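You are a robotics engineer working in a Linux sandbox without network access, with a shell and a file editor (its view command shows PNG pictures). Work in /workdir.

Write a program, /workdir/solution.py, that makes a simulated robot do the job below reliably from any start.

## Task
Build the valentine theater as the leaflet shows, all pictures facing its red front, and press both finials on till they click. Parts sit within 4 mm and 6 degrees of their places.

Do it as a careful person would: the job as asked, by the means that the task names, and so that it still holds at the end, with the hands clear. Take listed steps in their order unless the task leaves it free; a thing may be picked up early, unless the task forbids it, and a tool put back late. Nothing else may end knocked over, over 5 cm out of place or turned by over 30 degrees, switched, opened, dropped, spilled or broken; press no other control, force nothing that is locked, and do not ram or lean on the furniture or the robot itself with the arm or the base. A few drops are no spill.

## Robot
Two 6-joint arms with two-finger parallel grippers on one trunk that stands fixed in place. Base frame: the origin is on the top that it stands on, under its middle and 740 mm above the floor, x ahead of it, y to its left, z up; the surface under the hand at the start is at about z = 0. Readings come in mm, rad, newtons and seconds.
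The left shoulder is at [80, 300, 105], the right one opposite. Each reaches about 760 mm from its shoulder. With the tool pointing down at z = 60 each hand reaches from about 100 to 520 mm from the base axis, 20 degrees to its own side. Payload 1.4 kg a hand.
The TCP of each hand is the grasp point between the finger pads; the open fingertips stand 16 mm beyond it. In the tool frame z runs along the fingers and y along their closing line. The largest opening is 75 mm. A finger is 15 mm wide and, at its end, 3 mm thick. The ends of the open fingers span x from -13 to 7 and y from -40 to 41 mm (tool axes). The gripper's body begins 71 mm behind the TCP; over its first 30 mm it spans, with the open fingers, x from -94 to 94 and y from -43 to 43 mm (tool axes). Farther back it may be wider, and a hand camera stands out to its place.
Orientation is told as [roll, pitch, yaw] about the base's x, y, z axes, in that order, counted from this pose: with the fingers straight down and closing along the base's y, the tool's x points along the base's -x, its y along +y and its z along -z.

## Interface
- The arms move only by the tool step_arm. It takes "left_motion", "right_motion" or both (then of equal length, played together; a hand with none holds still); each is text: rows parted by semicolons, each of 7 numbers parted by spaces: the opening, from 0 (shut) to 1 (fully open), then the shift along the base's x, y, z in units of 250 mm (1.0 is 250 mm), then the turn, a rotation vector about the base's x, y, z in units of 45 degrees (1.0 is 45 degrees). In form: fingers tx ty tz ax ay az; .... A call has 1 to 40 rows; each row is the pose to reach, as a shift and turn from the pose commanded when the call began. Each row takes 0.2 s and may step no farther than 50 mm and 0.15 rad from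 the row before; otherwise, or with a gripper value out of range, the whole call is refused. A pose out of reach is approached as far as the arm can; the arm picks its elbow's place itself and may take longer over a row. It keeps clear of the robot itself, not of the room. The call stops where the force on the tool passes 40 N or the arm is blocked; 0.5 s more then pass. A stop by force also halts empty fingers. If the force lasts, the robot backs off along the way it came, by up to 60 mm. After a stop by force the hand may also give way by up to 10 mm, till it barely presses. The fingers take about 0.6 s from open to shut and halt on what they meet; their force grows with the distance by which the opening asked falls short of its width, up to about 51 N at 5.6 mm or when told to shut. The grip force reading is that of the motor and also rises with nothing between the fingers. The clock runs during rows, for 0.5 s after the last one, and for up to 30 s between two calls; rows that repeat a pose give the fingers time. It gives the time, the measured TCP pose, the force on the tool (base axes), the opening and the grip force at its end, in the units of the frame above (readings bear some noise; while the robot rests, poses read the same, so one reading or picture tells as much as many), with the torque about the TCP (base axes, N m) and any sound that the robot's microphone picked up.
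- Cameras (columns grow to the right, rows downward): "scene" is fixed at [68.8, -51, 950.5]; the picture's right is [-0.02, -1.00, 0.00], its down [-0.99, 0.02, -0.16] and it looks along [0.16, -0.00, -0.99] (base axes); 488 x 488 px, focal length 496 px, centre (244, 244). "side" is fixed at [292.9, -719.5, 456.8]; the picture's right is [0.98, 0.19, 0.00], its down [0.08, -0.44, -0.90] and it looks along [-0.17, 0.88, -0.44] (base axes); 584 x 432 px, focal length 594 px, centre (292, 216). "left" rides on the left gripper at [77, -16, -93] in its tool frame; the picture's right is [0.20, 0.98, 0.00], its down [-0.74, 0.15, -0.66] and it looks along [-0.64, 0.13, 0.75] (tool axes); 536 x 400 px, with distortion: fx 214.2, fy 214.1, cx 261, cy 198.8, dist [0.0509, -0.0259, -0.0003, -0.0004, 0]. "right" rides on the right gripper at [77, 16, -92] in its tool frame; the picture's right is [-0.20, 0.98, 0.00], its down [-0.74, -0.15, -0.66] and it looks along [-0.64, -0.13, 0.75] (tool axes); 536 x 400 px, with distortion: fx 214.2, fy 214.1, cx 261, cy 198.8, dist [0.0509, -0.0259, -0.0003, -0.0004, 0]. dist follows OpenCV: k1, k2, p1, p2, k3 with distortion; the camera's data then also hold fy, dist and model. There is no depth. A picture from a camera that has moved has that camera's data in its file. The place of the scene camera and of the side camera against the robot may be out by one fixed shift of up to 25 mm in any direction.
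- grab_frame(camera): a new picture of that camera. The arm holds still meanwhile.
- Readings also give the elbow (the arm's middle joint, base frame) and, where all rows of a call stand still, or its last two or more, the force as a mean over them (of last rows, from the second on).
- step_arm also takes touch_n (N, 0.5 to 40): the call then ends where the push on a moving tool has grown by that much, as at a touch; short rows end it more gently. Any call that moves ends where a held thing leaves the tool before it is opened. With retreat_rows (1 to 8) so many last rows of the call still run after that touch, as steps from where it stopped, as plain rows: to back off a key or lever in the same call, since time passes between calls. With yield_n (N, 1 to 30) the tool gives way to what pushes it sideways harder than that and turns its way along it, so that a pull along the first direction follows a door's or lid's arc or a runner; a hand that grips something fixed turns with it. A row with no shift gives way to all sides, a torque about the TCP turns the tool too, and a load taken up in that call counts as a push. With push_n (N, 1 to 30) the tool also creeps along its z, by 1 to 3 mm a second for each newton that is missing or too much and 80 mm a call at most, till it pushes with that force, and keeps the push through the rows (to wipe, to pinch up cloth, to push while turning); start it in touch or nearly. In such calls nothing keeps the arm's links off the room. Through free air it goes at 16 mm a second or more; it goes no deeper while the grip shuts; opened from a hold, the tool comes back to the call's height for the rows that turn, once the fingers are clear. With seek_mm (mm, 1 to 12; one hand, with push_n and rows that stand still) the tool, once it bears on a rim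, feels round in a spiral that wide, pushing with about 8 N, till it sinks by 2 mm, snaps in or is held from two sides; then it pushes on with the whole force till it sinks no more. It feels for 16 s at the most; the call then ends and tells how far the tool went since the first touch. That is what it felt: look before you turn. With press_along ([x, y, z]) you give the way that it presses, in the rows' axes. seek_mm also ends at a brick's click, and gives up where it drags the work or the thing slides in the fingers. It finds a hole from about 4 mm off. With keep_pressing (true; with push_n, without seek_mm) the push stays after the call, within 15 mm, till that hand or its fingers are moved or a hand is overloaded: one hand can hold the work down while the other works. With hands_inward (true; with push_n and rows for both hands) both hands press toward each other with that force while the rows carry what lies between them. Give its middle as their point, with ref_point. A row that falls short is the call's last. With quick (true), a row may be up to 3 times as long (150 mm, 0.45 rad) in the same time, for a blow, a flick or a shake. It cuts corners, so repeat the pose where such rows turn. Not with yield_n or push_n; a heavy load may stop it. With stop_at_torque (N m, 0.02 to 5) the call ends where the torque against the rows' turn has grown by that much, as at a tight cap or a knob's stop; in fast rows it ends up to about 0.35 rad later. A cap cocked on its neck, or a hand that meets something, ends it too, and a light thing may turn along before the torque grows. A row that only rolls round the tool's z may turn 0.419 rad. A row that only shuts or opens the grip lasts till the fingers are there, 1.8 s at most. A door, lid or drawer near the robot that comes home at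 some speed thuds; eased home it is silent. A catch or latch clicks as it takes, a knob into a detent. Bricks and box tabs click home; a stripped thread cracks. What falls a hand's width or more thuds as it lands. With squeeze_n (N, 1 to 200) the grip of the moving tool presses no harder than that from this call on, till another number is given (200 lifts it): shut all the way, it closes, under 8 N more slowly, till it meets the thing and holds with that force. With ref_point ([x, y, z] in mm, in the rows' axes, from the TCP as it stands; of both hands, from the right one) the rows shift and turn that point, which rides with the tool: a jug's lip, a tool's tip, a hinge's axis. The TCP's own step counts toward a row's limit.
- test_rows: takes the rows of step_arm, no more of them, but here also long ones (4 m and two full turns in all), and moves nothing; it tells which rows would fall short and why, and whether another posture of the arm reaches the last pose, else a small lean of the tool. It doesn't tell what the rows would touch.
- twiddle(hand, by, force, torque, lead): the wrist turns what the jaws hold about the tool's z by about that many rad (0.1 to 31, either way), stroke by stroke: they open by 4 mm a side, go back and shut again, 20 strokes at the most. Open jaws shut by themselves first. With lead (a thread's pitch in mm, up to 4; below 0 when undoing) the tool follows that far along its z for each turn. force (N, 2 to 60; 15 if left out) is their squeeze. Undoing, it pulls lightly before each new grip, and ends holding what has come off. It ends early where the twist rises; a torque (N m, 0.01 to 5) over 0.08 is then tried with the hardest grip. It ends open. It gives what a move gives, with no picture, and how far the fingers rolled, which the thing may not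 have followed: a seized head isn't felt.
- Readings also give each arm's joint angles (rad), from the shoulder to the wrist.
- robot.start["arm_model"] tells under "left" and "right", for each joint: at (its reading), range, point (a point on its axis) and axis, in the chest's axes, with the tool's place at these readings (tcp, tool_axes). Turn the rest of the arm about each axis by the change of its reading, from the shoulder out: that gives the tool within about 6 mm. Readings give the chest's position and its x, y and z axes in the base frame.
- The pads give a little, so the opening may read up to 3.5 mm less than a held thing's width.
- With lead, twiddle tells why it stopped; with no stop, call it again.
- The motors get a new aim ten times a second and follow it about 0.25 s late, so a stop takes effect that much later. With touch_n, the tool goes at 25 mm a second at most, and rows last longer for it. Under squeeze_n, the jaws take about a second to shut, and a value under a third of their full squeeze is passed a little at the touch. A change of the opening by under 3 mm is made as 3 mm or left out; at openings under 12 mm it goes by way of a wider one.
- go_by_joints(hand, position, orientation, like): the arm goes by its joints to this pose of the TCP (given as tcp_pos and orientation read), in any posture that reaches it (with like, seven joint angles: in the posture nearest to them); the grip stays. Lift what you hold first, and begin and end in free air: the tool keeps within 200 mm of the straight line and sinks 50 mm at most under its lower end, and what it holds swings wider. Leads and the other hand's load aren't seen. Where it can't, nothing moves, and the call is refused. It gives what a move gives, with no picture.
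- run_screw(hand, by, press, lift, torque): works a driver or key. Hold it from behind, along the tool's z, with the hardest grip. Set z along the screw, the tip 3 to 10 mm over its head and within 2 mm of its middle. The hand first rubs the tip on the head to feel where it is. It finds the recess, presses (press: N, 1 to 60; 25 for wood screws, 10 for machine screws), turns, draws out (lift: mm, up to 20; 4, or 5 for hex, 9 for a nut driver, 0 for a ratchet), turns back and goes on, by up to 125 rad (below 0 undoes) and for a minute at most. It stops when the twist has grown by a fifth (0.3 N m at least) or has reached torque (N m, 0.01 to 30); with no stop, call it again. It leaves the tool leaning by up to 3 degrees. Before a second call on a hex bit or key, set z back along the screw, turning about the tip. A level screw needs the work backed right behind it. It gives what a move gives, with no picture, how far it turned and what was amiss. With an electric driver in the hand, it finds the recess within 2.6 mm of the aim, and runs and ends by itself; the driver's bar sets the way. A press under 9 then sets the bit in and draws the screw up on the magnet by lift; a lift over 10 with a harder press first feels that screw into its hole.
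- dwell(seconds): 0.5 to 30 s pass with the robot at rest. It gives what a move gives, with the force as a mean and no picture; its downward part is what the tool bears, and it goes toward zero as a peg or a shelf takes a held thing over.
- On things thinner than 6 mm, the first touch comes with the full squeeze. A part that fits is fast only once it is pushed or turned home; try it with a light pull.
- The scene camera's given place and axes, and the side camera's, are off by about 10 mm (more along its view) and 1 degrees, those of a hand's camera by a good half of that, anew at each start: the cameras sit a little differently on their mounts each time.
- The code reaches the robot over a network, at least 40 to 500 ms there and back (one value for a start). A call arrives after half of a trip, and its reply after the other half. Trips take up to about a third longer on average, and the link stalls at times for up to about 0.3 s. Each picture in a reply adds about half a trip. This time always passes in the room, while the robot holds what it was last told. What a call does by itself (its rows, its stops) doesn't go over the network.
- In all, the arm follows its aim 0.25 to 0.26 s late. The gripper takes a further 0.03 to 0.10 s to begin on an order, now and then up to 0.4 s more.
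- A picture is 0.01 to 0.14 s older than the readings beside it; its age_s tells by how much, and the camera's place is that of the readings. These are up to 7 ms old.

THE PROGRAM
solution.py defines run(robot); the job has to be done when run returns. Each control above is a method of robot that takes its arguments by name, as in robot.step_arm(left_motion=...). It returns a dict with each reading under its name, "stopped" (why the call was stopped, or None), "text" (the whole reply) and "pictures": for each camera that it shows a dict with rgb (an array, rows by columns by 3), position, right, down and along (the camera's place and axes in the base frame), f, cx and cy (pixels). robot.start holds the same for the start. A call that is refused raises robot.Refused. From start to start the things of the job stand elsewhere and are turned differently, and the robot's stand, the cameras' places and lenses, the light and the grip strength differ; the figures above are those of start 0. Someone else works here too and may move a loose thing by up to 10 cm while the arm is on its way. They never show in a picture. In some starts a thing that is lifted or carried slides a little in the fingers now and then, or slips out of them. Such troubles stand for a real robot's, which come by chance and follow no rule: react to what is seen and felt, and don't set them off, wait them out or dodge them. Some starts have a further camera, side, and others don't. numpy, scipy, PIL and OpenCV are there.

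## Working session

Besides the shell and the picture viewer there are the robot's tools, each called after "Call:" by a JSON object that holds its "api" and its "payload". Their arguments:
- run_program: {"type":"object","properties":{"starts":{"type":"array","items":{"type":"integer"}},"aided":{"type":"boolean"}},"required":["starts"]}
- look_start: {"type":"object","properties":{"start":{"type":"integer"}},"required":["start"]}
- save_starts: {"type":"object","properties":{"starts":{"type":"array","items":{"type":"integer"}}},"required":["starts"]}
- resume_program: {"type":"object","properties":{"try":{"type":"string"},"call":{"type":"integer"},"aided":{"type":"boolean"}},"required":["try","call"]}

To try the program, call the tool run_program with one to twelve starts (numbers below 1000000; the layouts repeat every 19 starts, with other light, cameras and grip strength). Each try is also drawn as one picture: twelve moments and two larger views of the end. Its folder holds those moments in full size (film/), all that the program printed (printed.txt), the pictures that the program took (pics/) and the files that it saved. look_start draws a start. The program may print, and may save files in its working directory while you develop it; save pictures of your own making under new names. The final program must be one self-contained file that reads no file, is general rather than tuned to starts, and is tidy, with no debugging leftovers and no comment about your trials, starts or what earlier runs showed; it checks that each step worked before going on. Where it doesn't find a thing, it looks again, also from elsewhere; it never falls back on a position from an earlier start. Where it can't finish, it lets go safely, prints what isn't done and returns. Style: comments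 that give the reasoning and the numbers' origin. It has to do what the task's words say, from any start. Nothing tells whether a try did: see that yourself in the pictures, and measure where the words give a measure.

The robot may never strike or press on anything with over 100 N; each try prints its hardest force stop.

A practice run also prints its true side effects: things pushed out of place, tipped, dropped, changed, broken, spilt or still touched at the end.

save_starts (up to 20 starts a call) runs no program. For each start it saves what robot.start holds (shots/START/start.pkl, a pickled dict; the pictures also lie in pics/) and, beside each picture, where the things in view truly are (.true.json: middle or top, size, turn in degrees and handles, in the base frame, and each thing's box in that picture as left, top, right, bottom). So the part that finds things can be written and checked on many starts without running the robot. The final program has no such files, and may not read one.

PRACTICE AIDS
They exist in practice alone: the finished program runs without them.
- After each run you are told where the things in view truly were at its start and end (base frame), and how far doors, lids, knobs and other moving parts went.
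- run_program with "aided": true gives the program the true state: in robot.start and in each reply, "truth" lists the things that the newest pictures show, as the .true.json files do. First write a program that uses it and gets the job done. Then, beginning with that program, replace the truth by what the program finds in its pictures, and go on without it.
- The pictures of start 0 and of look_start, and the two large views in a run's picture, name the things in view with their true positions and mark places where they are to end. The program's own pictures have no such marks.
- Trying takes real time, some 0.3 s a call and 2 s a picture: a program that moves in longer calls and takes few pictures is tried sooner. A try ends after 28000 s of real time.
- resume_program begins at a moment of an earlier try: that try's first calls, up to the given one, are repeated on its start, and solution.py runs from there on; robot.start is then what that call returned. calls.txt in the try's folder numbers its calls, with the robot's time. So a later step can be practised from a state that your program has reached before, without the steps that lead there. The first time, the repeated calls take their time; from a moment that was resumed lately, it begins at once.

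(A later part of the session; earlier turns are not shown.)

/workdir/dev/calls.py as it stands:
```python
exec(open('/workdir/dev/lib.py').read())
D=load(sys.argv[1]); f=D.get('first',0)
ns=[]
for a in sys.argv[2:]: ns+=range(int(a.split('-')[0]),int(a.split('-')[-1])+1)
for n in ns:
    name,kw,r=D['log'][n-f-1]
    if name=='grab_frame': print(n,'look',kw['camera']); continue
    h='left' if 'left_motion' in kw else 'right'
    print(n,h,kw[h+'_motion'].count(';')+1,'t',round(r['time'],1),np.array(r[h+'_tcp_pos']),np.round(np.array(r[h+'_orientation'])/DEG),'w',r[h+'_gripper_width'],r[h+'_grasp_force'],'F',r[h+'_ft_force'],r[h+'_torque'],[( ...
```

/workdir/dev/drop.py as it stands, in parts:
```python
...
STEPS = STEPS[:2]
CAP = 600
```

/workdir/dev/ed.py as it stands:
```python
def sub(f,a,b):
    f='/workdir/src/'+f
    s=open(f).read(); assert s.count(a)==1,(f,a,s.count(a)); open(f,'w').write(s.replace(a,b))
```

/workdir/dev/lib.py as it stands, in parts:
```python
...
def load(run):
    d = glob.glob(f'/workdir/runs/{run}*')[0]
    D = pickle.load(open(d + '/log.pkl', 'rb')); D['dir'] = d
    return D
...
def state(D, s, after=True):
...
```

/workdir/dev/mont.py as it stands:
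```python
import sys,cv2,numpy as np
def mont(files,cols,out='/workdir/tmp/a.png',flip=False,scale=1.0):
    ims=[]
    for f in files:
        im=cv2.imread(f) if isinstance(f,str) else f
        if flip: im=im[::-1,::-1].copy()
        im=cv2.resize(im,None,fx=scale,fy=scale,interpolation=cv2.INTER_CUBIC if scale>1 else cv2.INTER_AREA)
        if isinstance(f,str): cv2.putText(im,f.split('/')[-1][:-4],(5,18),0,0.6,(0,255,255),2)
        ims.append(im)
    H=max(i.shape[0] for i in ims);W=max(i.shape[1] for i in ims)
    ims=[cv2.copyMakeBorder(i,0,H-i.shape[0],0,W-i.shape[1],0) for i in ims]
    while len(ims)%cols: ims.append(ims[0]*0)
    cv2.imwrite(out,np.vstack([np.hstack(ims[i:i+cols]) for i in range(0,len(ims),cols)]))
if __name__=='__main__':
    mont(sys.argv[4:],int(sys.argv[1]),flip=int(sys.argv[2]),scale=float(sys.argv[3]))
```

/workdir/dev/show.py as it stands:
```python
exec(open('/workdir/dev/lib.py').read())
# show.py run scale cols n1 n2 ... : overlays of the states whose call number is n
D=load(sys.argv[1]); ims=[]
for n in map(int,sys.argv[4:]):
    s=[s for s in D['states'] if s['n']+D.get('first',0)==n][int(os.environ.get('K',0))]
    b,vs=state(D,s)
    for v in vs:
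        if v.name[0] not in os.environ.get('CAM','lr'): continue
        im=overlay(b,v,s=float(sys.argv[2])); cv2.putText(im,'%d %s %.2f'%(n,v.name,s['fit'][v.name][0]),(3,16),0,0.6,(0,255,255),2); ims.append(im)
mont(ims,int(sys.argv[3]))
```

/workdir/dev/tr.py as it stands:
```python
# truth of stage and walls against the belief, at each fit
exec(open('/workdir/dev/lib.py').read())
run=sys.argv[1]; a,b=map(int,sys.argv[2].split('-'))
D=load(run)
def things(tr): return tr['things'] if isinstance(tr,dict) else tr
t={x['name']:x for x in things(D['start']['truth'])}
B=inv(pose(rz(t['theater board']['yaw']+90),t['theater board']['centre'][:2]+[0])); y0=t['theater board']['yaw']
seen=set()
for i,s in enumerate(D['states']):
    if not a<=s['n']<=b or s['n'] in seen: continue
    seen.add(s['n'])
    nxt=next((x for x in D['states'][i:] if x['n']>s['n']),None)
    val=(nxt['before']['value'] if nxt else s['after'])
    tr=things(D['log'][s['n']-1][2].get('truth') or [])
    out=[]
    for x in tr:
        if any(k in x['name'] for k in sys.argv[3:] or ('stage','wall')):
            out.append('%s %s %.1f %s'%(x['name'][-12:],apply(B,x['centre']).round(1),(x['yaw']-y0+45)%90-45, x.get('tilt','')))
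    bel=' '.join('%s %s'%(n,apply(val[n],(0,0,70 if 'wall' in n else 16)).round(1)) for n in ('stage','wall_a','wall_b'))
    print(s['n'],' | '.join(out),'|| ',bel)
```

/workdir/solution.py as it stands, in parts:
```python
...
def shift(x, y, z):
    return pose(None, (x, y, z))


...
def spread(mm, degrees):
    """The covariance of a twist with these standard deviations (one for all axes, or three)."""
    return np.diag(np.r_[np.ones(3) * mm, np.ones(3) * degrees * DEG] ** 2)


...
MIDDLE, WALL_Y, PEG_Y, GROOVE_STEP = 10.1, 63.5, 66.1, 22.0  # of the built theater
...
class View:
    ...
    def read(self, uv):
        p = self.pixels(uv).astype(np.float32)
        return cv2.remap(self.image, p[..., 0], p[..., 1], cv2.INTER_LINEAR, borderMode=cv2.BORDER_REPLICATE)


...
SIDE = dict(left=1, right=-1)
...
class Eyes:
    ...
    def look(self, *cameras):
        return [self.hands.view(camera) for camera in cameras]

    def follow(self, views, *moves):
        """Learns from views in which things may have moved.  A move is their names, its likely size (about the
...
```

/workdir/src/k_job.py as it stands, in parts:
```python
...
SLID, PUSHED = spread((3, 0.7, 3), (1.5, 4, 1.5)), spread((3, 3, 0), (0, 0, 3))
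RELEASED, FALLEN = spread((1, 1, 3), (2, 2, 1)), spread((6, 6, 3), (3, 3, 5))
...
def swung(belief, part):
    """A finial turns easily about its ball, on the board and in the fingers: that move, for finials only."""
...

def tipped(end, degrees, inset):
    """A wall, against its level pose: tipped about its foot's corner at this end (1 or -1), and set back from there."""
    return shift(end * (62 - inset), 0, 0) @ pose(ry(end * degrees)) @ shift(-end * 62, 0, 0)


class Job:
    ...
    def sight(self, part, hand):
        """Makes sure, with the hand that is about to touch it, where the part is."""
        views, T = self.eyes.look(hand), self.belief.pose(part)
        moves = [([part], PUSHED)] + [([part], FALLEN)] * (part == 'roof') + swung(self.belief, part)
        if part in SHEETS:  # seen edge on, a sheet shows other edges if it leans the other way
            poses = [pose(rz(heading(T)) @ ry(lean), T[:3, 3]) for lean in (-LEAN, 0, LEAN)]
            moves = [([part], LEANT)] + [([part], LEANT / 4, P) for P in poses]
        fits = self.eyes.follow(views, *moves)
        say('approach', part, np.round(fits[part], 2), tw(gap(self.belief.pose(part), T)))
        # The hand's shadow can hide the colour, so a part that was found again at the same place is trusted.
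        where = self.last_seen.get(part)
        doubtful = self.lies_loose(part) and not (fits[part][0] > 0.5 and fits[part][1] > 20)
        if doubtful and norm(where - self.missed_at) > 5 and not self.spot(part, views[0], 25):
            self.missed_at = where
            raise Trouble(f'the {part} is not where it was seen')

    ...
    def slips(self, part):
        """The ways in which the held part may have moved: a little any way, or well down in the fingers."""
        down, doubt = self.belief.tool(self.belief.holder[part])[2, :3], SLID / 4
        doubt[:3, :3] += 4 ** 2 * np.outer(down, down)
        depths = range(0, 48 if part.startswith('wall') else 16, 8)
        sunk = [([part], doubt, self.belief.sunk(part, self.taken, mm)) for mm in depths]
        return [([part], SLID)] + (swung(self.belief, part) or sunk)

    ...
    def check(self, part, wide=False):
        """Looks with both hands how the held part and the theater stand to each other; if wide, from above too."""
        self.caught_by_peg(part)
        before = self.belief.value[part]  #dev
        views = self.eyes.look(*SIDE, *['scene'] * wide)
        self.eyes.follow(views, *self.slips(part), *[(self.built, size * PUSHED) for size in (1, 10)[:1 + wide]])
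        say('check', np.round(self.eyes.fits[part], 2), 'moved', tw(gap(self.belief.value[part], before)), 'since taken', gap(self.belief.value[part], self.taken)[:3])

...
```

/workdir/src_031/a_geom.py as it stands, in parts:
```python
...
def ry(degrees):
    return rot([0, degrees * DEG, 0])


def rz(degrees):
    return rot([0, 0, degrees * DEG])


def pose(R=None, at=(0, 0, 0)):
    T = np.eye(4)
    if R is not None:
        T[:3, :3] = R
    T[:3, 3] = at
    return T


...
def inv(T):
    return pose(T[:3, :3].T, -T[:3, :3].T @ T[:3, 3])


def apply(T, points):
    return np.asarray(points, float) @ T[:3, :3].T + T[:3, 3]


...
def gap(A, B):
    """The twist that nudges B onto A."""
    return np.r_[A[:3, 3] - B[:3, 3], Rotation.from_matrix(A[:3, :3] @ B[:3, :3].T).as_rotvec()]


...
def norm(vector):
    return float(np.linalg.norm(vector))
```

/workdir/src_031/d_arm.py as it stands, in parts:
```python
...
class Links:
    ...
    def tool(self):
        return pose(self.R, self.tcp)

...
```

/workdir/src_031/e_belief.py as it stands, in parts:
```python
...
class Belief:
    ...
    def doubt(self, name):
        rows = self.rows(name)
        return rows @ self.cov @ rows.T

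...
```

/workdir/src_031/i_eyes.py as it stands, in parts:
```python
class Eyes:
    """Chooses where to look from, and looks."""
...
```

```bash
cd /workdir; python3 dev/tr.py 034_start132 106-150 wall | cut -c1-60 | tr '\n' ';'; echo; python3 dev/tr.py 034_start58 184-210 wall | cut -c1-100 ; grep "ferried" runs/034_start132/said.txt | sed -n 14,30p | cut -c1-100; CAM=lr python3 dev/show.py 034_start132 1.1 3 120 124 136 149; python3 dev/calls.py 034_start132 121-125 | cut -c1-200
```

```text
108 ed side wall [-134.   -7.  100.] 9.0 0 | ed side wall [ ;110 ed side wall [-134.   -7.  113.] 9.0 0 | ed side wall [ ;112 ed side wall [-120.  -10.  114.] 2.0 1 | ed side wall [ ;114 ed side wall [-105.  -12.  114.] -7.0 1 | ed side wall [;116 ed side wall [-89. -16. 114.] -15.0 0 | ed side wall [ 7;118 ed side wall [-75. -20. 113.] -24.0 0 | ed side wall [ 7;120 ed side wall [-59. -23. 114.] -32.0 1 | ed side wall [ 7;124 ed side wall [-48. -27.  96.] -40.0 1 | ed side wall [ 7;126 ed side wall [-34. -31.  96.] 42.0 1 | ed side wall [ 72;128 ed side wall [-19. -35.  96.] 34.0 1 | ed side wall [ 72;130 ed side wall [ -3. -41.  96.] 25.0 1 | ed side wall [ 72;132 ed side wall [  9. -50.  96.] 17.0 1 | ed side wall [ 72;134 ed side wall [ 22. -55.  96.] 9.0 1 | ed side wall [ 72.;136 ed side wall [ 33. -61.  96.] 0.0 2 | ed side wall [ 72.;139 ed side wall [ 33. -61.  96.] 0.0 2 | ed side wall [ 72.;143 ed side wall [ 30. -70. 108.] 0.0 4 | ed side wall [ 72.;146 ed side wall [ 31. -67. 109.] 0.0 4 | ed side wall [ 72.;149 ed side wall [ 31. -65. 109.] 0.0 5 | ed side wall [ 72.;
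184 ed side wall [ 10. -64.  82.] 0.0 0 | ed side wall [ 71. 229. 108.] 0.0 1 ||  stage [-0.2 -0.5 1
186 ed side wall [ 10. -64.  82.] 0.0 0 | ed side wall [ 71. 229. 112.] 0.0 0 ||  stage [-0.2 -0.5 1
188 ed side wall [ 10. -64.  82.] 0.0 0 | ed side wall [ 56. 187. 113.] 0.0 0 ||  stage [-0.2 -0.5 1
192 ed side wall [ 10. -64.  82.] 0.0 0 | ed side wall [ 25. 147.  87.] 0.0 10 ||  stage [-0.2 -0.6 
194 ed side wall [ 10. -64.  82.] 0.0 0 | ed side wall [ 25. 147. 109.] 0.0 10 ||  stage [-0.2 -0.6 
196 ed side wall [ 10. -64.  82.] 0.0 0 | ed side wall [ 25. 147. 110.] 0.0 10 ||  stage [-0.2 -0.6 
198 ed side wall [ 10. -64.  82.] 0.0 0 | ed side wall [  8. 106. 111.] 0.0 6 ||  stage [-0.2 -0.6 1
200 ed side wall [ 10. -64.  82.] 0.0 0 | ed side wall [-10.  64. 113.] 1.0 1 ||  stage [-0.2 -0.6 1
203 ed side wall [ 10. -64.  82.] 0.0 0 | ed side wall [-10.  63. 114.] 0.0 1 ||  stage [-0.3 -0.4 1
207 ed side wall [ 10. -64.  82.] 0.0 0 | ed side wall [-15.  64. 106.] 0.0 4 ||  stage [-0.3 -0.5 1
[110] ferried [  0.22 193.  ] [-0.27  0.04  0.05 -0.04 -0.1  -0.22] 12.4
[112] ferried [  0.25 189.  ] [-0.56  0.09  0.16 -0.08 -0.19 -0.36] 12.4
[114] ferried [  0.24 203.  ] [-0.71  0.09  0.24 -0.07 -0.26 -0.42] 12.4
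[116] ferried [  0.23 203.  ] [-0.85  0.13  0.29 -0.13 -0.3  -0.5 ] 12.4
[118] ferried [  0.24 215.  ] [-0.66  0.26  0.21 -0.2  -0.16 -0.49] 12.4
[120] ferried [  0.24 215.  ] [-0.54  0.38  0.24 -0.26 -0.11 -0.46] 12.4
[124] ferried [  0.16 217.  ] [-0.63  0.31  0.38 -0.26 -0.19 -0.53] 12.4
[126] ferried [  0.17 216.  ] [-0.69  0.27  0.35 -0.29 -0.17 -0.63] 12.4
[128] ferried [  0.17 217.  ] [-0.56  0.27  0.25 -0.35  0.03 -0.68] 12.4
[130] ferried [  0.17 216.  ] [-0.27  0.3  -0.05 -0.4   0.42 -0.7 ] 12.4
[132] ferried [  0.16 194.  ] [-0.41  0.27 -0.22 -0.41  0.49 -0.73] 12.4
[134] ferried [  0.14 193.  ] [-0.6   0.26 -0.27 -0.43  0.43 -0.79] 12.4
[136] ferried [  0.13 197.  ] [-0.71  0.23 -0.24 -0.44  0.42 -0.82] 12.4
[277] ferried [  0.21 204.  ] [-0.25 -0.01 -0.11  0.   -0.06 -0.02] 12.4
[279] ferried [  0.21 208.  ] [-0.43 -0.04 -0.07  0.01 -0.15 -0.04] 12.4
[466] ferried [  0.16 205.  ] [ 0.08  0.03  0.15 -0.02 -0.01  0.  ] 12.4
[468] ferried [  0.18 201.  ] [ 0.16  0.11  0.15 -0.07  0.03  0.01] 12.4
121 right 2 t 301.3 [237.1 -64.8 125.6] [ -0. -26.  52.] w 12.4 59.1 F [-0.5, 1.2, 0.5] [-0.02, 0.01, -0.01] [] 
122 right 2 t 302.7 [237.7 -63.8 126.4] [  0. -27.  52.] w 16.4 0.1 F [-0.1, 0.1, 0.4] [0.0, 0.02, -0.03] [] 
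123 right 5 t 304.6 [241.6 -64.3 126.8] [ -0. -27.  48.] w 12.4 59.5 F [-0.3, -1.6, 0.7] [0.06, 0.02, 0.0] [] 
124 look right
125 right 4 t 310.0 [253.6 -66.5 126.9] [  0. -27.  39.] w 12.4 59.1 F [-1.2, -1.1, 0.5] [-0.01, 0.11, 0.0] [] 
```

View /workdir/tmp/a.png

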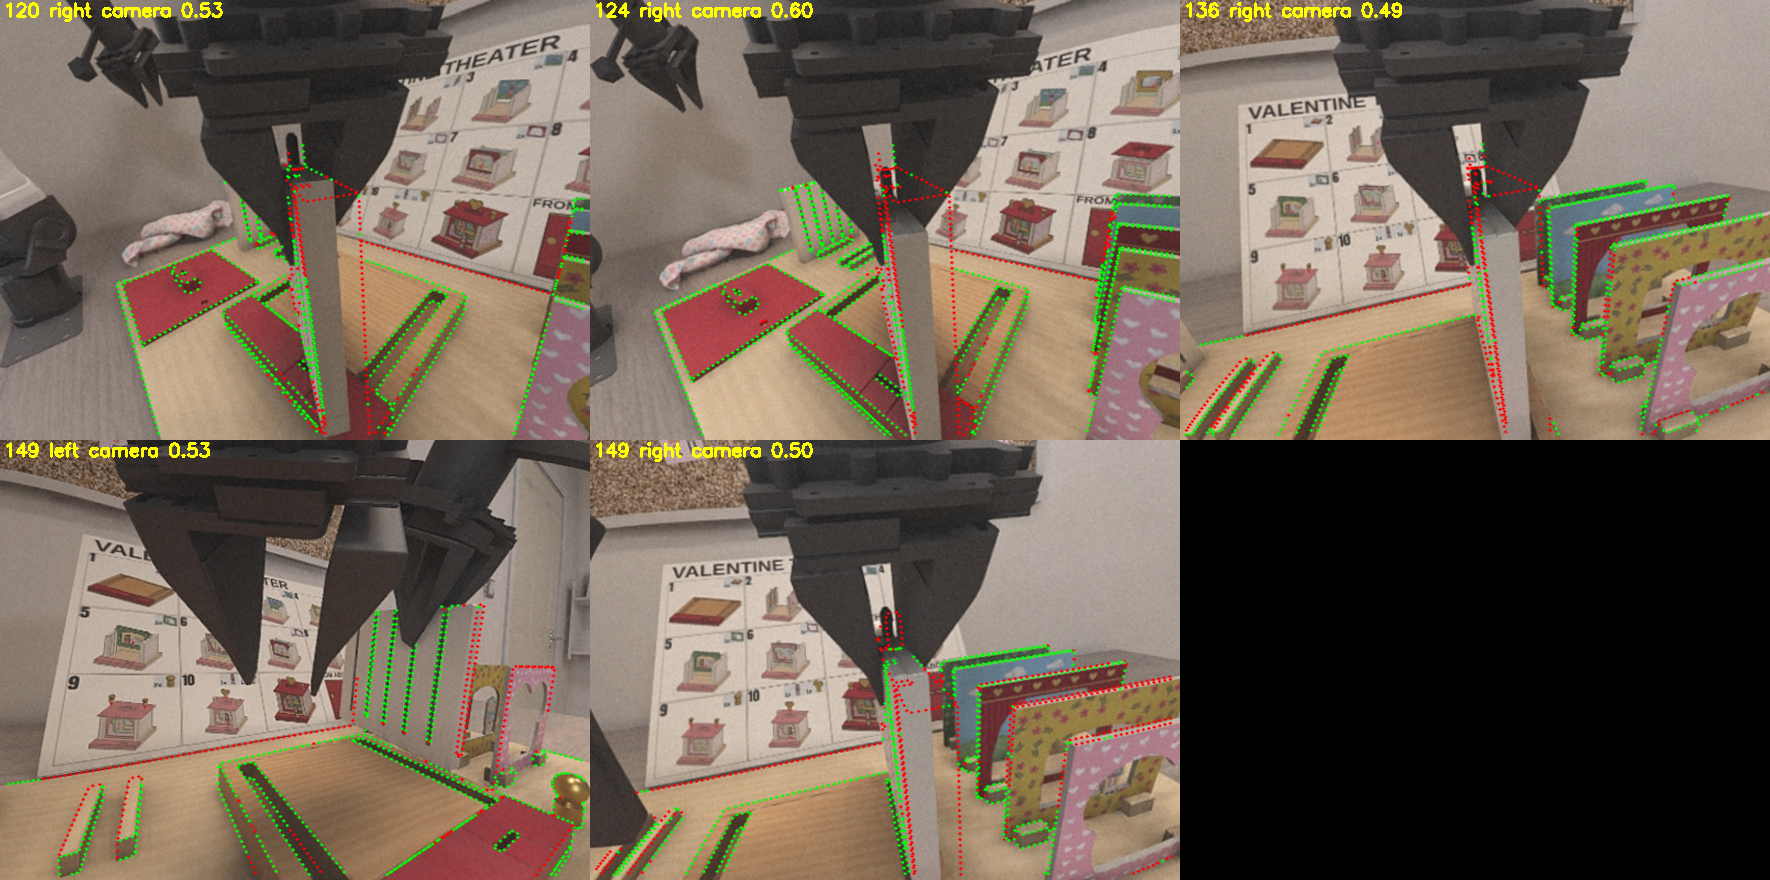

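```bash
cd /workdir; cat > /tmp/e2.py <<'E'
exec(open('/workdir/dev/ed.py').read())
sub('k_job.py','''range(0, 48 if part''','''range(0, 56 if part''')
sub('k_job.py','''def tipped(end''','''def mistaken(belief, part):
    """A wall's grooves look alike, so after a big move its fit may be one groove off: those moves, for walls only."""
    steps = (-GROOVE_STEP, GROOVE_STEP) * part.startswith('wall')
    return [([part], spread(1, 1), belief.value[part] @ shift(x, 0, 0)) for x in steps]


def tipped(end''')
sub('k_job.py','''        moves = [([part], PUSHED)] + [([part], FALLEN)] * (part == 'roof') + swung(self.belief, part)
''','''        moves = [([part], PUSHED)] + [([part], FALLEN)] * (part == 'roof')
        moves += swung(self.belief, part) + mistaken(self.belief, part)
''')
sub('k_job.py','''        views = self.eyes.look(*SIDE, *['scene'] * wide)
        self.eyes.follow(views, *self.slips(part), *[(self.built, size * PUSHED) for size in (1, 10)[:1 + wide]])
''','''        moves = self.slips(part) + mistaken(self.belief, part)
        moves += [(self.built, size * PUSHED) for size in (1, 10)[:1 + wide]]
        self.eyes.follow(self.eyes.look(*SIDE, *['scene'] * wide), *moves)
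''')
E
python3 /tmp/e2.py; sed -i 's/^CAP = 600/CAP = 480/' dev/drop.py; python3 dev/build.py dev/harness.py dev/full.py dev/drop.py; python3 -c "import ast;ast.parse(open('/workdir/solution.py').read())"
```

```text
(no output)
```

Call:
{"api": "run_program", "payload": {"starts": [132,58,137,140,143,127], "aided": true}}

```text
start 132: the program ran to its end; ended at 446 s after 188 calls; force stops 0; side effects: none; picture: runs/035_start132/film.png
truly, at the start (base frame, mm): grooved side wall middle [367.0, 140.0, 76.0], turned -90.0 degrees; grooved side wall middle [367.0, 220.0, 76.0], turned -90.0 degrees; red scenery card middle [343.0, -205.0, 60.0], turned -90.0 degrees; pink scenery card middle [267.0, -205.0, 60.0], turned -90.0 degrees; green scenery card middle [419.0, -205.0, 60.0], turned -90.0 degrees; yellow scenery card middle [305.0, -205.0, 60.0], turned -90.0 degrees; blue scenery card middle [384.0, -205.0, 60.0], turned -90.0 degrees; theater roof middle [207.0, 190.0, 17.0], turned -90.0 degrees; gold heart crest middle [195.0, -272.0, 35.0], turned -90.0 degrees; cat actor figure middle [195.0, -198.0, 43.0], turned -90.0 degrees; gold finial middle [220.0, -135.0, 23.0], turned -90.0 degrees; gold finial middle [168.0, -135.0, 23.0], turned -90.0 degrees; tea towel middle [293.0, 427.0, 22.0], its own corners [[429.0, 441.0, 1.0], [309.0, 489.0, 1.0], [166.0, 343.0, 1.0], [273.0, 480.0, 30.0]], 20% lying open; theater stage middle [293.0, -10.0, 16.0], turned -90.0 degrees; theater board middle [295.0, -10.0, 10.0], turned -90.0 degrees; theater leaflet middle [560.0, -10.0, 133.0], turned -90.0 degrees
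truly, at the end (base frame, mm): grooved side wall middle [305.0, -74.0, 82.0], turned 90.0 degrees; grooved side wall middle [305.0, 53.0, 82.0], turned -90.0 degrees; red scenery card middle [342.0, -205.0, 60.0], turned -90.0 degrees; pink scenery card middle [267.0, -205.0, 60.0], turned -90.0 degrees; green scenery card middle [418.0, -205.0, 60.0], turned -90.0 degrees; yellow scenery card middle [304.0, -205.0, 60.0], turned -90.0 degrees; blue scenery card middle [384.0, -205.0, 60.0], turned -90.0 degrees; theater roof middle [207.0, 190.0, 17.0], turned -90.0 degrees; gold heart crest middle [195.0, -272.0, 35.0], turned -90.0 degrees; cat actor figure middle [195.0, -198.0, 43.0], turned -90.0 degrees; gold finial middle [220.0, -135.0, 23.0], turned -90.0 degrees; gold finial middle [168.0, -135.0, 23.0], turned -90.0 degrees; tea towel middle [293.0, 427.0, 22.0], its own corners [[429.0, 441.0, 1.0], [309.0, 489.0, 1.0], [166.0, 343.0, 1.0], [273.0, 480.0, 30.0]], 20% lying open
Setback: a part slipped out of the left hand.
The theater is built.

start 58: the program ran to its end; ended at 1022 s after 456 calls; force stops 0; side effects: none; picture: runs/035_start58/film.png
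truly, at the start (base frame, mm): grooved side wall middle [417.0, 190.0, 76.0], turned -90.0 degrees; grooved side wall middle [417.0, 270.0, 76.0], turned -90.0 degrees; red scenery card middle [393.0, -155.0, 60.0], turned -90.0 degrees; pink scenery card middle [317.0, -155.0, 60.0], turned -90.0 degrees; green scenery card middle [470.0, -155.0, 60.0], turned -90.0 degrees; yellow scenery card middle [355.0, -155.0, 60.0], turned -90.0 degrees; blue scenery card middle [434.0, -155.0, 60.0], turned -90.0 degrees; theater roof middle [235.0, 289.0, 17.0], turned -24.0 degrees; gold heart crest middle [245.0, -222.0, 35.0], turned -90.0 degrees; cat actor figure middle [245.0, -148.0, 43.0], turned -90.0 degrees; gold finial middle [288.0, -99.0, 16.0], turned -139.0 degrees; gold finial middle [218.0, -85.0, 23.0], turned -90.0 degrees; tea towel middle [343.0, 477.0, 22.0], its own corners [[479.0, 491.0, 1.0], [359.0, 539.0, 1.0], [216.0, 393.0, 1.0], [323.0, 530.0, 30.0]], 20% lying open; theater stage middle [343.0, 40.0, 16.0], turned -90.0 degrees; theater board middle [345.0, 40.0, 10.0], turned -90.0 degrees; theater leaflet middle [611.0, 31.0, 133.0], turned -90.0 degrees
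truly, at the end (base frame, mm): grooved side wall middle [356.0, -24.0, 82.0], turned 90.0 degrees; grooved side wall middle [355.0, 103.0, 82.0], turned -90.0 degrees; red scenery card middle [392.0, -155.0, 60.0], turned -90.0 degrees; pink scenery card middle [316.0, -155.0, 60.0], turned -90.0 degrees; green scenery card middle [468.0, -155.0, 60.0], turned -90.0 degrees; yellow scenery card middle [354.0, -155.0, 60.0], turned -90.0 degrees; blue scenery card middle [434.0, -155.0, 60.0], turned -90.0 degrees; theater roof middle [235.0, 289.0, 17.0], turned -24.0 degrees; gold heart crest middle [245.0, -222.0, 35.0], turned -90.0 degrees; cat actor figure middle [245.0, -148.0, 43.0], turned -90.0 degrees; gold finial middle [288.0, -99.0, 16.0], turned -139.0 degrees; gold finial middle [218.0, -85.0, 23.0], turned -90.0 degrees; tea towel middle [343.0, 477.0, 22.0], its own corners [[479.0, 491.0, 1.0], [359.0, 539.0, 1.0], [216.0, 393.0, 1.0], [323.0, 530.0, 30.0]], 20% lying open
Setback: the wall_a has slid in the fingers.
Setback: the wall_a has slid in the fingers.
Setback: the wall_a has slid in the fingers.
Setback: the wall_b has slid in the fingers.
The theater is built.

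start 137: the program ran to its end; ended at 588 s after 275 calls; force stops 0; side effects: none; picture: runs/035_start137/film.png
truly, at the start (base frame, mm): grooved side wall middle [417.0, 240.0, 76.0], turned -90.0 degrees; grooved side wall middle [417.0, 320.0, 76.0], turned -90.0 degrees; red scenery card middle [393.0, -105.0, 60.0], turned -90.0 degrees; pink scenery card middle [317.0, -105.0, 60.0], turned -90.0 degrees; green scenery card middle [470.0, -105.0, 60.0], turned -90.0 degrees; yellow scenery card middle [355.0, -105.0, 60.0], turned -90.0 degrees; blue scenery card middle [434.0, -105.0, 60.0], turned -90.0 degrees; theater roof middle [209.0, 326.0, 17.0], turned -82.0 degrees; gold heart crest middle [245.0, -172.0, 35.0], turned -90.0 degrees; cat actor figure middle [245.0, -98.0, 43.0], turned -90.0 degrees; gold finial middle [257.0, -59.0, 16.0], turned -98.0 degrees; gold finial middle [218.0, -35.0, 23.0], turned -90.0 degrees; theater stage middle [343.0, 90.0, 16.0], turned -90.0 degrees; theater board middle [345.0, 90.0, 10.0], turned -90.0 degrees; tea towel middle [343.0, 527.0, 22.0], its own corners [[479.0, 541.0, 1.0], [359.0, 589.0, 1.0], [216.0, 443.0, 1.0], [323.0, 580.0, 30.0]], 20% lying open; theater leaflet middle [610.0, 90.0, 133.0], turned -90.0 degrees
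truly, at the end (base frame, mm): grooved side wall middle [355.0, 26.0, 82.0], turned 90.0 degrees; grooved side wall middle [354.0, 153.0, 82.0], turned -90.0 degrees; red scenery card middle [392.0, -105.0, 60.0], turned -90.0 degrees; pink scenery card middle [316.0, -105.0, 60.0], turned -90.0 degrees; green scenery card middle [468.0, -105.0, 60.0], turned -90.0 degrees; yellow scenery card middle [354.0, -105.0, 60.0], turned -90.0 degrees; blue scenery card middle [434.0, -105.0, 60.0], turned -90.0 degrees; theater roof middle [209.0, 326.0, 17.0], turned -82.0 degrees; gold heart crest middle [245.0, -172.0, 35.0], turned -90.0 degrees; cat actor figure middle [245.0, -98.0, 43.0], turned -90.0 degrees; gold finial middle [257.0, -59.0, 16.0], turned -98.0 degrees; gold finial middle [218.0, -35.0, 23.0], turned -90.0 degrees; tea towel middle [343.0, 527.0, 22.0], its own corners [[479.0, 541.0, 1.0], [359.0, 589.0, 1.0], [216.0, 443.0, 1.0], [323.0, 580.0, 30.0]], 20% lying open
Setback: the wall_a has slid in the fingers.
Setback: the wall_a has slid in the fingers.
Setback: the wall_a has slid in the fingers.
The theater is built.

start 140: the program ran to its end; ended at 640 s after 276 calls; force stops 0; side effects: none; picture: runs/035_start140/film.png
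truly, at the start (base frame, mm): grooved side wall middle [417.0, 190.0, 76.0], turned -90.0 degrees; grooved side wall middle [417.0, 270.0, 76.0], turned -90.0 degrees; red scenery card middle [393.0, -155.0, 60.0], turned -90.0 degrees; pink scenery card middle [317.0, -155.0, 60.0], turned -90.0 degrees; green scenery card middle [470.0, -155.0, 60.0], turned -90.0 degrees; yellow scenery card middle [355.0, -155.0, 60.0], turned -90.0 degrees; blue scenery card middle [434.0, -155.0, 60.0], turned -90.0 degrees; theater roof middle [230.0, 277.0, 17.0], turned -18.0 degrees; gold heart crest middle [245.0, -222.0, 35.0], turned -90.0 degrees; cat actor figure middle [245.0, -148.0, 43.0], turned -90.0 degrees; gold finial middle [278.0, -101.0, 16.0], turned -122.0 degrees; gold finial middle [218.0, -85.0, 23.0], turned -90.0 degrees; tea towel middle [343.0, 477.0, 22.0], its own corners [[479.0, 491.0, 1.0], [359.0, 539.0, 1.0], [216.0, 393.0, 1.0], [323.0, 530.0, 30.0]], 20% lying open; theater stage middle [343.0, 40.0, 16.0], turned -90.0 degrees; theater board middle [345.0, 40.0, 10.0], turned -90.0 degrees; theater leaflet middle [610.0, 40.0, 133.0], turned -90.0 degrees
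truly, at the end (base frame, mm): grooved side wall middle [353.0, -25.0, 82.0], turned 91.0 degrees; grooved side wall middle [352.0, 102.0, 82.0], turned -89.0 degrees; red scenery card middle [392.0, -155.0, 60.0], turned -90.0 degrees; pink scenery card middle [316.0, -155.0, 60.0], turned -90.0 degrees; green scenery card middle [468.0, -155.0, 60.0], turned -90.0 degrees; yellow scenery card middle [354.0, -155.0, 60.0], turned -90.0 degrees; blue scenery card middle [434.0, -155.0, 60.0], turned -90.0 degrees; theater roof middle [229.0, 277.0, 17.0], turned -18.0 degrees; gold heart crest middle [245.0, -223.0, 35.0], turned -90.0 degrees; cat actor figure middle [245.0, -149.0, 43.0], turned -90.0 degrees; gold finial middle [277.0, -101.0, 16.0], turned -122.0 degrees; gold finial middle [218.0, -86.0, 23.0], turned -90.0 degrees; tea towel middle [343.0, 477.0, 22.0], its own corners [[479.0, 491.0, 1.0], [359.0, 539.0, 1.0], [216.0, 393.0, 1.0], [323.0, 530.0, 30.0]], 20% lying open
Setback: the wall_a has slid in the fingers.
The theater is built.

start 143: the program ran to its end; ended at 552 s after 237 calls; force stops 0; side effects: none; picture: runs/035_start143/film.png
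truly, at the start (base frame, mm): grooved side wall middle [417.0, 190.0, 76.0], turned -90.0 degrees; grooved side wall middle [417.0, 270.0, 76.0], turned -90.0 degrees; red scenery card middle [393.0, -155.0, 60.0], turned -90.0 degrees; pink scenery card middle [317.0, -155.0, 60.0], turned -90.0 degrees; green scenery card middle [469.0, -155.0, 60.0], turned -90.0 degrees; yellow scenery card middle [355.0, -155.0, 60.0], turned -90.0 degrees; blue scenery card middle [434.0, -155.0, 60.0], turned -90.0 degrees; theater roof middle [257.0, 240.0, 17.0], turned -90.0 degrees; gold heart crest middle [245.0, -222.0, 35.0], turned -90.0 degrees; cat actor figure middle [245.0, -148.0, 43.0], turned -90.0 degrees; gold finial middle [259.0, -106.0, 16.0], turned -107.0 degrees; gold finial middle [218.0, -85.0, 23.0], turned -90.0 degrees; tea towel middle [343.0, 477.0, 22.0], its own corners [[479.0, 491.0, 1.0], [359.0, 539.0, 1.0], [216.0, 393.0, 1.0], [323.0, 530.0, 30.0]], 20% lying open; theater stage middle [343.0, 40.0, 16.0], turned -90.0 degrees; theater board middle [345.0, 40.0, 10.0], turned -90.0 degrees; theater leaflet middle [612.0, 39.0, 133.0], turned -90.0 degrees
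truly, at the end (base frame, mm): grooved side wall middle [342.0, -25.0, 90.0], turned 90.0 degrees; grooved side wall middle [356.0, 102.0, 82.0], turned -90.0 degrees; red scenery card middle [392.0, -155.0, 60.0], turned -90.0 degrees; pink scenery card middle [316.0, -155.0, 60.0], turned -90.0 degrees; green scenery card middle [468.0, -155.0, 60.0], turned -90.0 degrees; yellow scenery card middle [354.0, -155.0, 60.0], turned -90.0 degrees; blue scenery card middle [434.0, -155.0, 60.0], turned -90.0 degrees; theater roof middle [257.0, 240.0, 17.0], turned -90.0 degrees; gold heart crest middle [245.0, -222.0, 35.0], turned -90.0 degrees; cat actor figure middle [245.0, -149.0, 43.0], turned -90.0 degrees; gold finial middle [260.0, -106.0, 16.0], turned -107.0 degrees; gold finial middle [218.0, -85.0, 23.0], turned -90.0 degrees; tea towel middle [343.0, 477.0, 22.0], its own corners [[479.0, 491.0, 1.0], [359.0, 539.0, 1.0], [216.0, 393.0, 1.0], [323.0, 530.0, 30.0]], 20% lying open
Setback: the wall_a has slid in the fingers.
Setback: the wall_a has slid in the fingers.
The theater is built.

start 127: the program ran to its end; ended at 523 s after 246 calls; force stops 0; side effects: none; picture: runs/035_start127/film.png
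truly, at the start (base frame, mm): grooved side wall middle [367.0, 140.0, 76.0], turned -90.0 degrees; grooved side wall middle [367.0, 220.0, 76.0], turned -90.0 degrees; red scenery card middle [343.0, -205.0, 60.0], turned -90.0 degrees; pink scenery card middle [267.0, -205.0, 60.0], turned -90.0 degrees; green scenery card middle [419.0, -205.0, 60.0], turned -90.0 degrees; yellow scenery card middle [305.0, -205.0, 60.0], turned -90.0 degrees; blue scenery card middle [384.0, -205.0, 60.0], turned -90.0 degrees; theater roof middle [207.0, 190.0, 17.0], turned -90.0 degrees; gold heart crest middle [195.0, -272.0, 35.0], turned -90.0 degrees; cat actor figure middle [195.0, -198.0, 43.0], turned -90.0 degrees; gold finial middle [220.0, -135.0, 23.0], turned -90.0 degrees; gold finial middle [168.0, -135.0, 23.0], turned -90.0 degrees; tea towel middle [293.0, 427.0, 22.0], its own corners [[429.0, 441.0, 1.0], [309.0, 489.0, 1.0], [166.0, 343.0, 1.0], [273.0, 480.0, 30.0]], 20% lying open; theater stage middle [293.0, -10.0, 16.0], turned -90.0 degrees; theater board middle [295.0, -10.0, 10.0], turned -90.0 degrees; theater leaflet middle [560.0, -10.0, 133.0], turned -90.0 degrees
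truly, at the end (base frame, mm): grooved side wall middle [306.0, -74.0, 82.0], turned 90.0 degrees; grooved side wall middle [306.0, 53.0, 82.0], turned -90.0 degrees; red scenery card middle [342.0, -205.0, 60.0], turned -90.0 degrees; pink scenery card middle [267.0, -205.0, 60.0], turned -90.0 degrees; green scenery card middle [418.0, -205.0, 60.0], turned -90.0 degrees; yellow scenery card middle [304.0, -205.0, 60.0], turned -90.0 degrees; blue scenery card middle [384.0, -205.0, 60.0], turned -90.0 degrees; theater roof middle [207.0, 190.0, 17.0], turned -90.0 degrees; gold heart crest middle [195.0, -272.0, 35.0], turned -90.0 degrees; cat actor figure middle [195.0, -198.0, 43.0], turned -90.0 degrees; gold finial middle [220.0, -135.0, 23.0], turned -90.0 degrees; gold finial middle [168.0, -135.0, 23.0], turned -90.0 degrees; tea towel middle [293.0, 427.0, 22.0], its own corners [[429.0, 441.0, 1.0], [309.0, 489.0, 1.0], [166.0, 343.0, 1.0], [273.0, 480.0, 30.0]], 20% lying open
Setback: the wall_a has slid in the fingers.
Setback: the wall_a has slid in the fingers.
Setback: the wall_a has slid in the fingers.
Setback: the wall_b has slid in the fingers.
Setback: the wall_b has slid in the fingers.
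The theater is built.
```

```bash
cd /workdir; grep -v "ferried\|watch\|mark\|spot\|approach" runs/035_start143/said.txt | cut -c1-190 | sed -n '/hd180/,/cpu/p' | head -40;  python3 dev/tr.py 035_start143 110-175 wall | cut -c1-50 | tr '\n' ';'; echo; grep "INJECT\|trouble\|recover\|PLAN" runs/035_start132/said.txt | cut -c1-160
```

```text
[107] PLAN wall_a right hd180 t30 at(0, 0, 84) 0 False None 3.38
[116] width 12.6 56.9 [-1.2, -0.9, -0.6] [-0.39  0.24 -0.77 -0.08 -0.14  0.19]
[118] lifted 10 [  0.54 215.  ] [-0.08  0.68  0.11 -0.49  0.28  0.17] 12.6
[118] bring 2 0
[118] ferry 0.52 17.4
[125] INJECT
[134] WIDE wall_a 10 [  0.06 265.  ] [  0.33 245.  ] [-4.59 -0.38 -2.85 -0.45  2.52 -0.95]
[134] WIDE wall_a 11 [  0.06 265.  ] [  0.33 292.  ] [ 1.38  0.07 -6.85  1.16 -1.86  2.24]
[134] WIDE wall_a 20 [  0.06 265.  ] [  0.36 294.  ] [-6.12 -1.76 -6.56 -1.01  2.97 -0.49]
[134] trouble the wall_a has slid in the fingers
[136] WIDE wall_a 20 [  0.26 292.  ] [  0.37 295.  ] [-4.36 -3.52  1.94 -1.37  1.18  0.22]
[136] WIDE wall_a 21 [  0.26 292.  ] [  0.38 258.  ] [  5.49   4.62 -18.22   0.85  -1.86   0.09]
[136] lifted 10 [  0.38 258.  ] [ 6.89 -1.73 14.98  0.74 -0.08 -0.81] 12.6
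[136] bring 2 0
[136] ferry 0.42 12.7
[151] WIDE wall_a 105 [  0.17 576.  ] [  0.49 539.  ] [15.62 -1.94 -3.9  -0.82 -4.83  1.22]
[151] check [  0.49 539.  ] moved [-11.55  -1.72  12.48   0.05  -5.11  -1.41] since taken [11.19 -1.8  36.71]
[154] check [  0.47 545.  ] moved [-0.24 -0.1   0.07  0.04 -0.11 -0.11] since taken [10.95 -1.9  36.78]
[154] hover [-0. -0. -0.] off [ 2.7  -2.63 -0.74 -0.37 -0.03 -0.16]
[168] feel False [(15.5, -0.4, -0.6), (14.1, -0.6, -0.2), (13.9, 0.4, -0.2), (13.4, -0.1, 0.4), (14.1, 2.3, -1.2), (11.9, 1.0, -0.6), (11.2, 1.2, -1.1), (10.5, 1.3, -0.6), (9.0, 1.0, -2.0)] 
[174] feel True [(8.0, 1.0, -0.5), (5.0, 1.0, 0.1), (2.2, -0.3, -0.3), (0.5, -0.5, -1.1), (-0.5, -0.0, 2.2), (-1.0, 1.0, 5.7)] max 5.7 [-1.39 -0.36 -1.04  0.36 -0.05 -0.2 ]
[179] WIDE wall_a 98 [  0.1 470. ] [  0.52 419.  ] [-3.06  0.31  5.97 -0.65  7.65 -0.53]
[179] left wall_a [  0.52 419.  ] [-2.8  -0.55  5.99 -0.42  7.81  0.17]
[182] WIDE wall_a 28 [  0.13 364.  ] [  0.38 299.  ] [-4.09  0.37 -2.63 -0.36  7.96 -1.2 ]
[182] left wall_a [  0.38 299.  ] [-3.78 -0.26 -2.76 -0.1   7.87 -0.61]
[182] cpu 168
110 ed side wall [-136.  -19.   76.] -6.0 0 | ed s;112 ed side wall [-136.  -19.   76.] -6.0 0 | ed s;118 ed side wall [-137.  -21.   97.] -6.0 1 | ed s;120 ed side wall [-137.  -22.  113.] -6.0 1 | ed s;122 ed side wall [-123.  -24.  115.] -14.0 1 | ed ;124 ed side wall [-109.  -29.  114.] -22.0 0 | ed ;128 ed side wall [-109.  -34.   89.] -30.0 12 | ed;130 ed side wall [-105.  -33.   91.] -38.0 13 | ed;132 ed side wall [-99. -30.  93.] 44.0 12 | ed sid;134 ed side wall [-82. -27.  96.] 34.0 9 | ed side;136 ed side wall [-71. -35. 116.] 33.0 6 | ed side;138 ed side wall [-71. -36. 120.] 33.0 6 | ed side;140 ed side wall [-57. -41. 123.] 27.0 4 | ed side;142 ed side wall [-44. -47.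 122.] 20.0 3 | ed side;144 ed side wall [-30. -51. 124.] 13.0 3 | ed side;146 ed side wall [-18. -57. 122.] 6.0 4 | ed side ;148 ed side wall [ -3. -63. 123.] -1.0 5 | ed side;151 ed side wall [ -2. -63. 123.] -1.0 5 | ed side;154 ed side wall [-11. -64. 120.] -3.0 4 | ed side;
[31] PLAN wall_a left hd0 t30 at(0, 0, 84) 0 False (array([120.35,  -5.52]), -96) (3.38, 2)
[59] INJECT
[61] trouble a part slipped out of the left hand
[65] recover [  0.58 264.  ] [111.01  31.55   6.37] [-5.1   6.54 -0.77 -0.29  0.14  1.66]
[67] PLAN wall_a right hd180 t60 at(0, 0, 98) 0 False None 3.07
[93] INJECT
[134] PLAN wall_b left hd0 t30 at(0, 0, 84) 0 False None 3.38
```

```bash
cd /workdir; K=0 CAM=lr python3 dev/show.py 035_start143 1.1 3 128 154 179; python3 - <<'E'
exec(open('/workdir/dev/lib.py').read())
D=load('035_start143')
print([ (s['n'],np.round(s['fit']['wall_a'],2)) for s in D['states'] if s['n'] in (154,)])
print([x for x in (D['log'][153][2]['truth']) if 'wall' in x['name']] if isinstance(D['log'][153][2]['truth'],list) else D['log'][153][2]['truth']['things'][:1])
E
```

```text
[(154, array([  0.47, 545.  ])), (154, array([  0.47, 555.  ])), (154, array([  0.42, 547.  ])), (154, array([  0.45, 540.  ])), (154, array([  0.47, 546.  ])), (154, array([  0.5, 567. ])), (154, array([  0.49, 528.  ])), (154, array([  0.41, 566.  ])), (154, array([  0.37, 555.  ])), (154, array([  0.38, 479.  ])), (154, array([  0.44, 633.  ])), (154, array([  0.47, 546.  ]))]
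[{'name': 'grooved side wall', 'centre': [334.0, -24.0, 120.0], 'size': [13.0, 124.0, 140.0], 'yaw': 87.0, 'tilt': 4, 'foot_top_z': [46.0, 194.0]}, {'name': 'grooved side wall', 'centre': [417.0, 270.0, 76.0], 'size': [13.0, 124.0, 140.0], 'yaw': -90.0, 'tilt': 0, 'foot_top_z': [6.0, 146.0]}]
```

View /workdir/tmp/a.png

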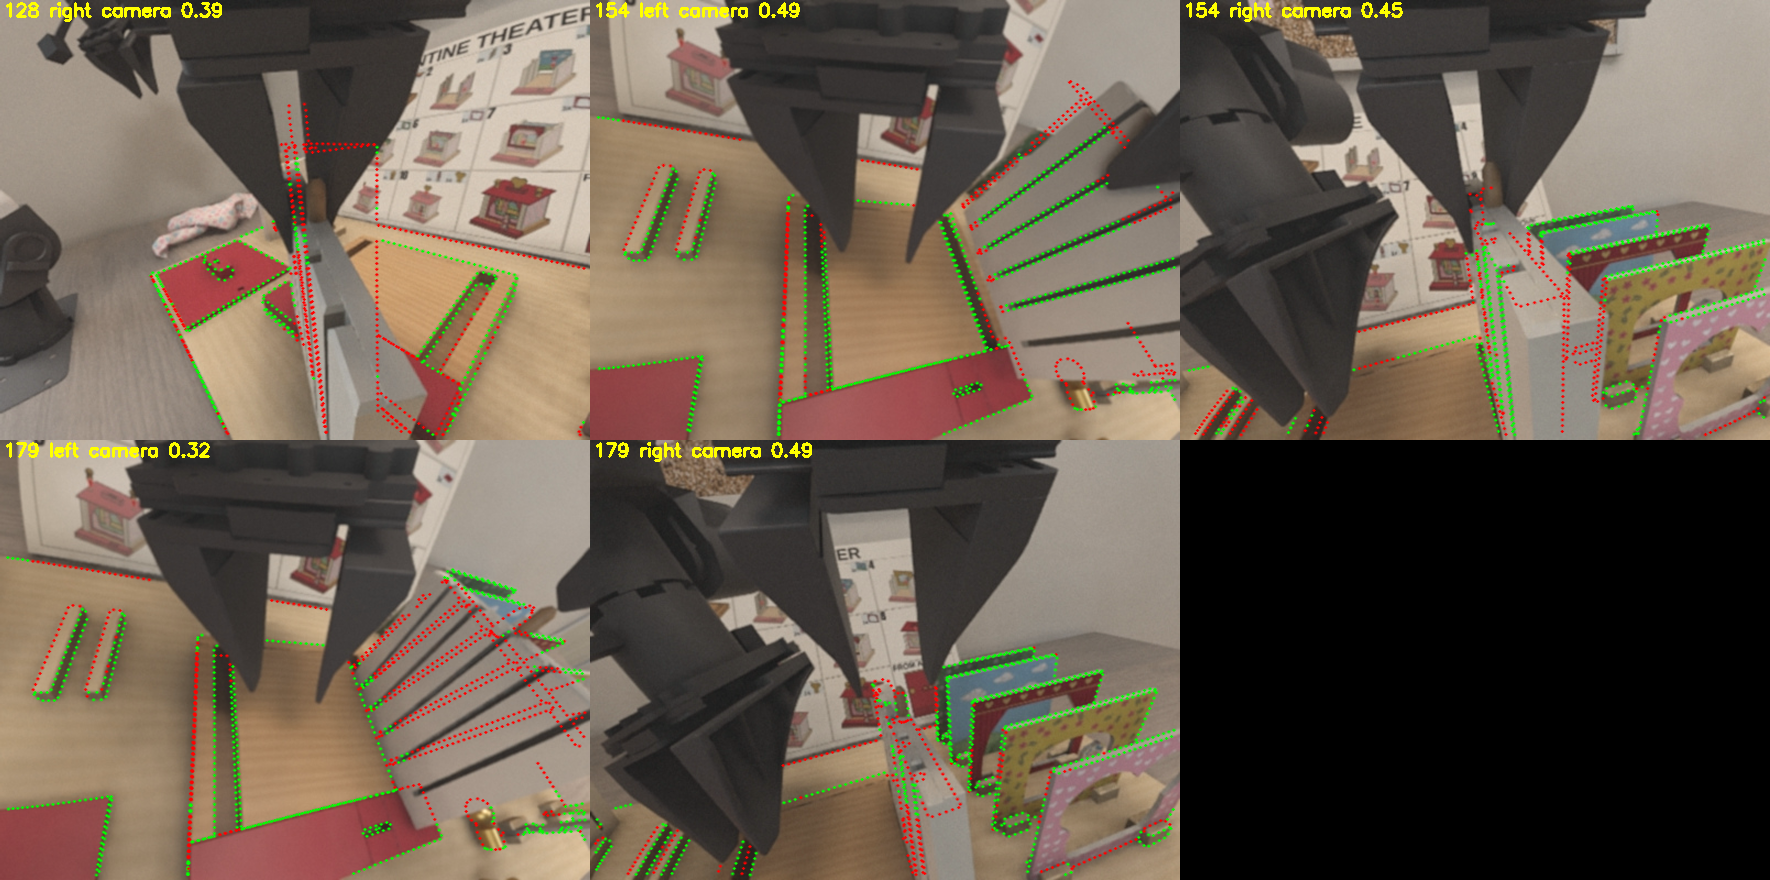

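```bash
cd /workdir; cat > dev/t81.py <<'E'
# bench: the first two-camera check (or ferry look) after each injected slip, from the logged prior
exec(open('/workdir/dev/lib.py').read())
import re
def say(*a): pass
def tw(t): return t
def things(tr): return tr['things'] if isinstance(tr,dict) else tr
def cases(runs, kind):
  for d in sorted(sum((glob.glob(f'/workdir/runs/{r}*') for r in runs),[])):
    D=load(d.split('/')[-1]); t={x['name']:x for x in things(D['start']['truth'])}
    B=inv(pose(rz(t['theater board']['yaw']+90),t['theater board']['centre'][:2]+[0]))
    armed=False; grasp_n=None
    for l in open(d+'/said.txt'):
        n=int(l.split()[0][1:-1]); w=l.split()[1]
        if w=='PLAN': part=l.split()[2]
        if w=='width': grasp_n=n
        if w=='INJECT': armed=True
        if w=='PLAN' and kind!='all': armed=False
        if w in kind.split(',') and armed or (kind=='all' and w=='check' and not armed):
            armed=False
            s=next(s for s in D['states'] if s['n']==n); b,vs=state(D,s,after=False)
            if part not in b.holder: continue
            taken=next(s for s in D['states'] if s['n']>grasp_n)['before']['value'][part]
            tr=[apply(B,x['centre']) for k in (n-1,n-2) for x in things(D['log'][k][2].get('truth') or []) if 'wall' in x['name']]
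            c=apply(b.pose(part),(0,0,70)); c=min(tr,key=lambda p:norm(p-c))
            yield d[-12:]+'@%d'%n, b, vs, part, taken, c
def job(b,taken,vs):
    J=Job.__new__(Job); J.belief=copy.deepcopy(b); J.taken=taken; J.built=['stage']; J.eyes=Eyes.__new__(Eyes); J.eyes.belief=J.belief; J.eyes.look=lambda *c: vs
    return J
def bench(kind, variants, runs=('034','035')):
    for name,b,vs,part,taken,c in cases(runs,kind):
        out=[]
        for f in variants:
            J=job(b,taken,vs); t=time.time(); f(J,part,vs)
            out.append('%5.1f (%.2f, %2.0fs)'%(norm(apply(J.belief.pose(part),(0,0,70))-c),J.eyes.fits[part][0],time.time()-t))
        print('%-18s prior %5.1f |'%(name,norm(apply(b.pose(part),(0,0,70))-c)),' | '.join(out),flush=True)
E
cat > /tmp/b1.py <<'E'
exec(open('/workdir/dev/t81.py').read())
def now(J,part,vs): J.check(part)
def rel(J,part,xs,angles,doubt):
    v=J.belief.value[part]; down=J.belief.tool(J.belief.holder[part])[2,:3]; d=doubt.copy(); d[:3,:3]+=6**2*np.outer(down,down)
    return [([part],d,v@shift(x,0,0)) for x in xs]+[([part],d,v@pose(ry(a))) for a in angles]
def loop(angles,n=3):
    def f(J,part,vs):
        for _ in range(n):
            v=J.belief.value[part]
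            J.eyes.follow(vs,*J.slips(part),*rel(J,part,(-22,22),angles,SLID/2))
            if norm(gap(J.belief.value[part],v)[:3])<3: break
    return f
bench(sys.argv[1],[now,loop(()),loop((-10,10))])
E
(OMP_NUM_THREADS=1 python3 /tmp/b1.py check > /tmp/o1 2>&1 &  OMP_NUM_THREADS=1 python3 /tmp/b1.py ferried,lifted > /tmp/o2 2>&1; wait); cat /tmp/o1; echo; cat /tmp/o2
```

```text
Still running in the background as job /tmp/bash_jobs.1000/58604d29dfa4 (pid 15679).
```

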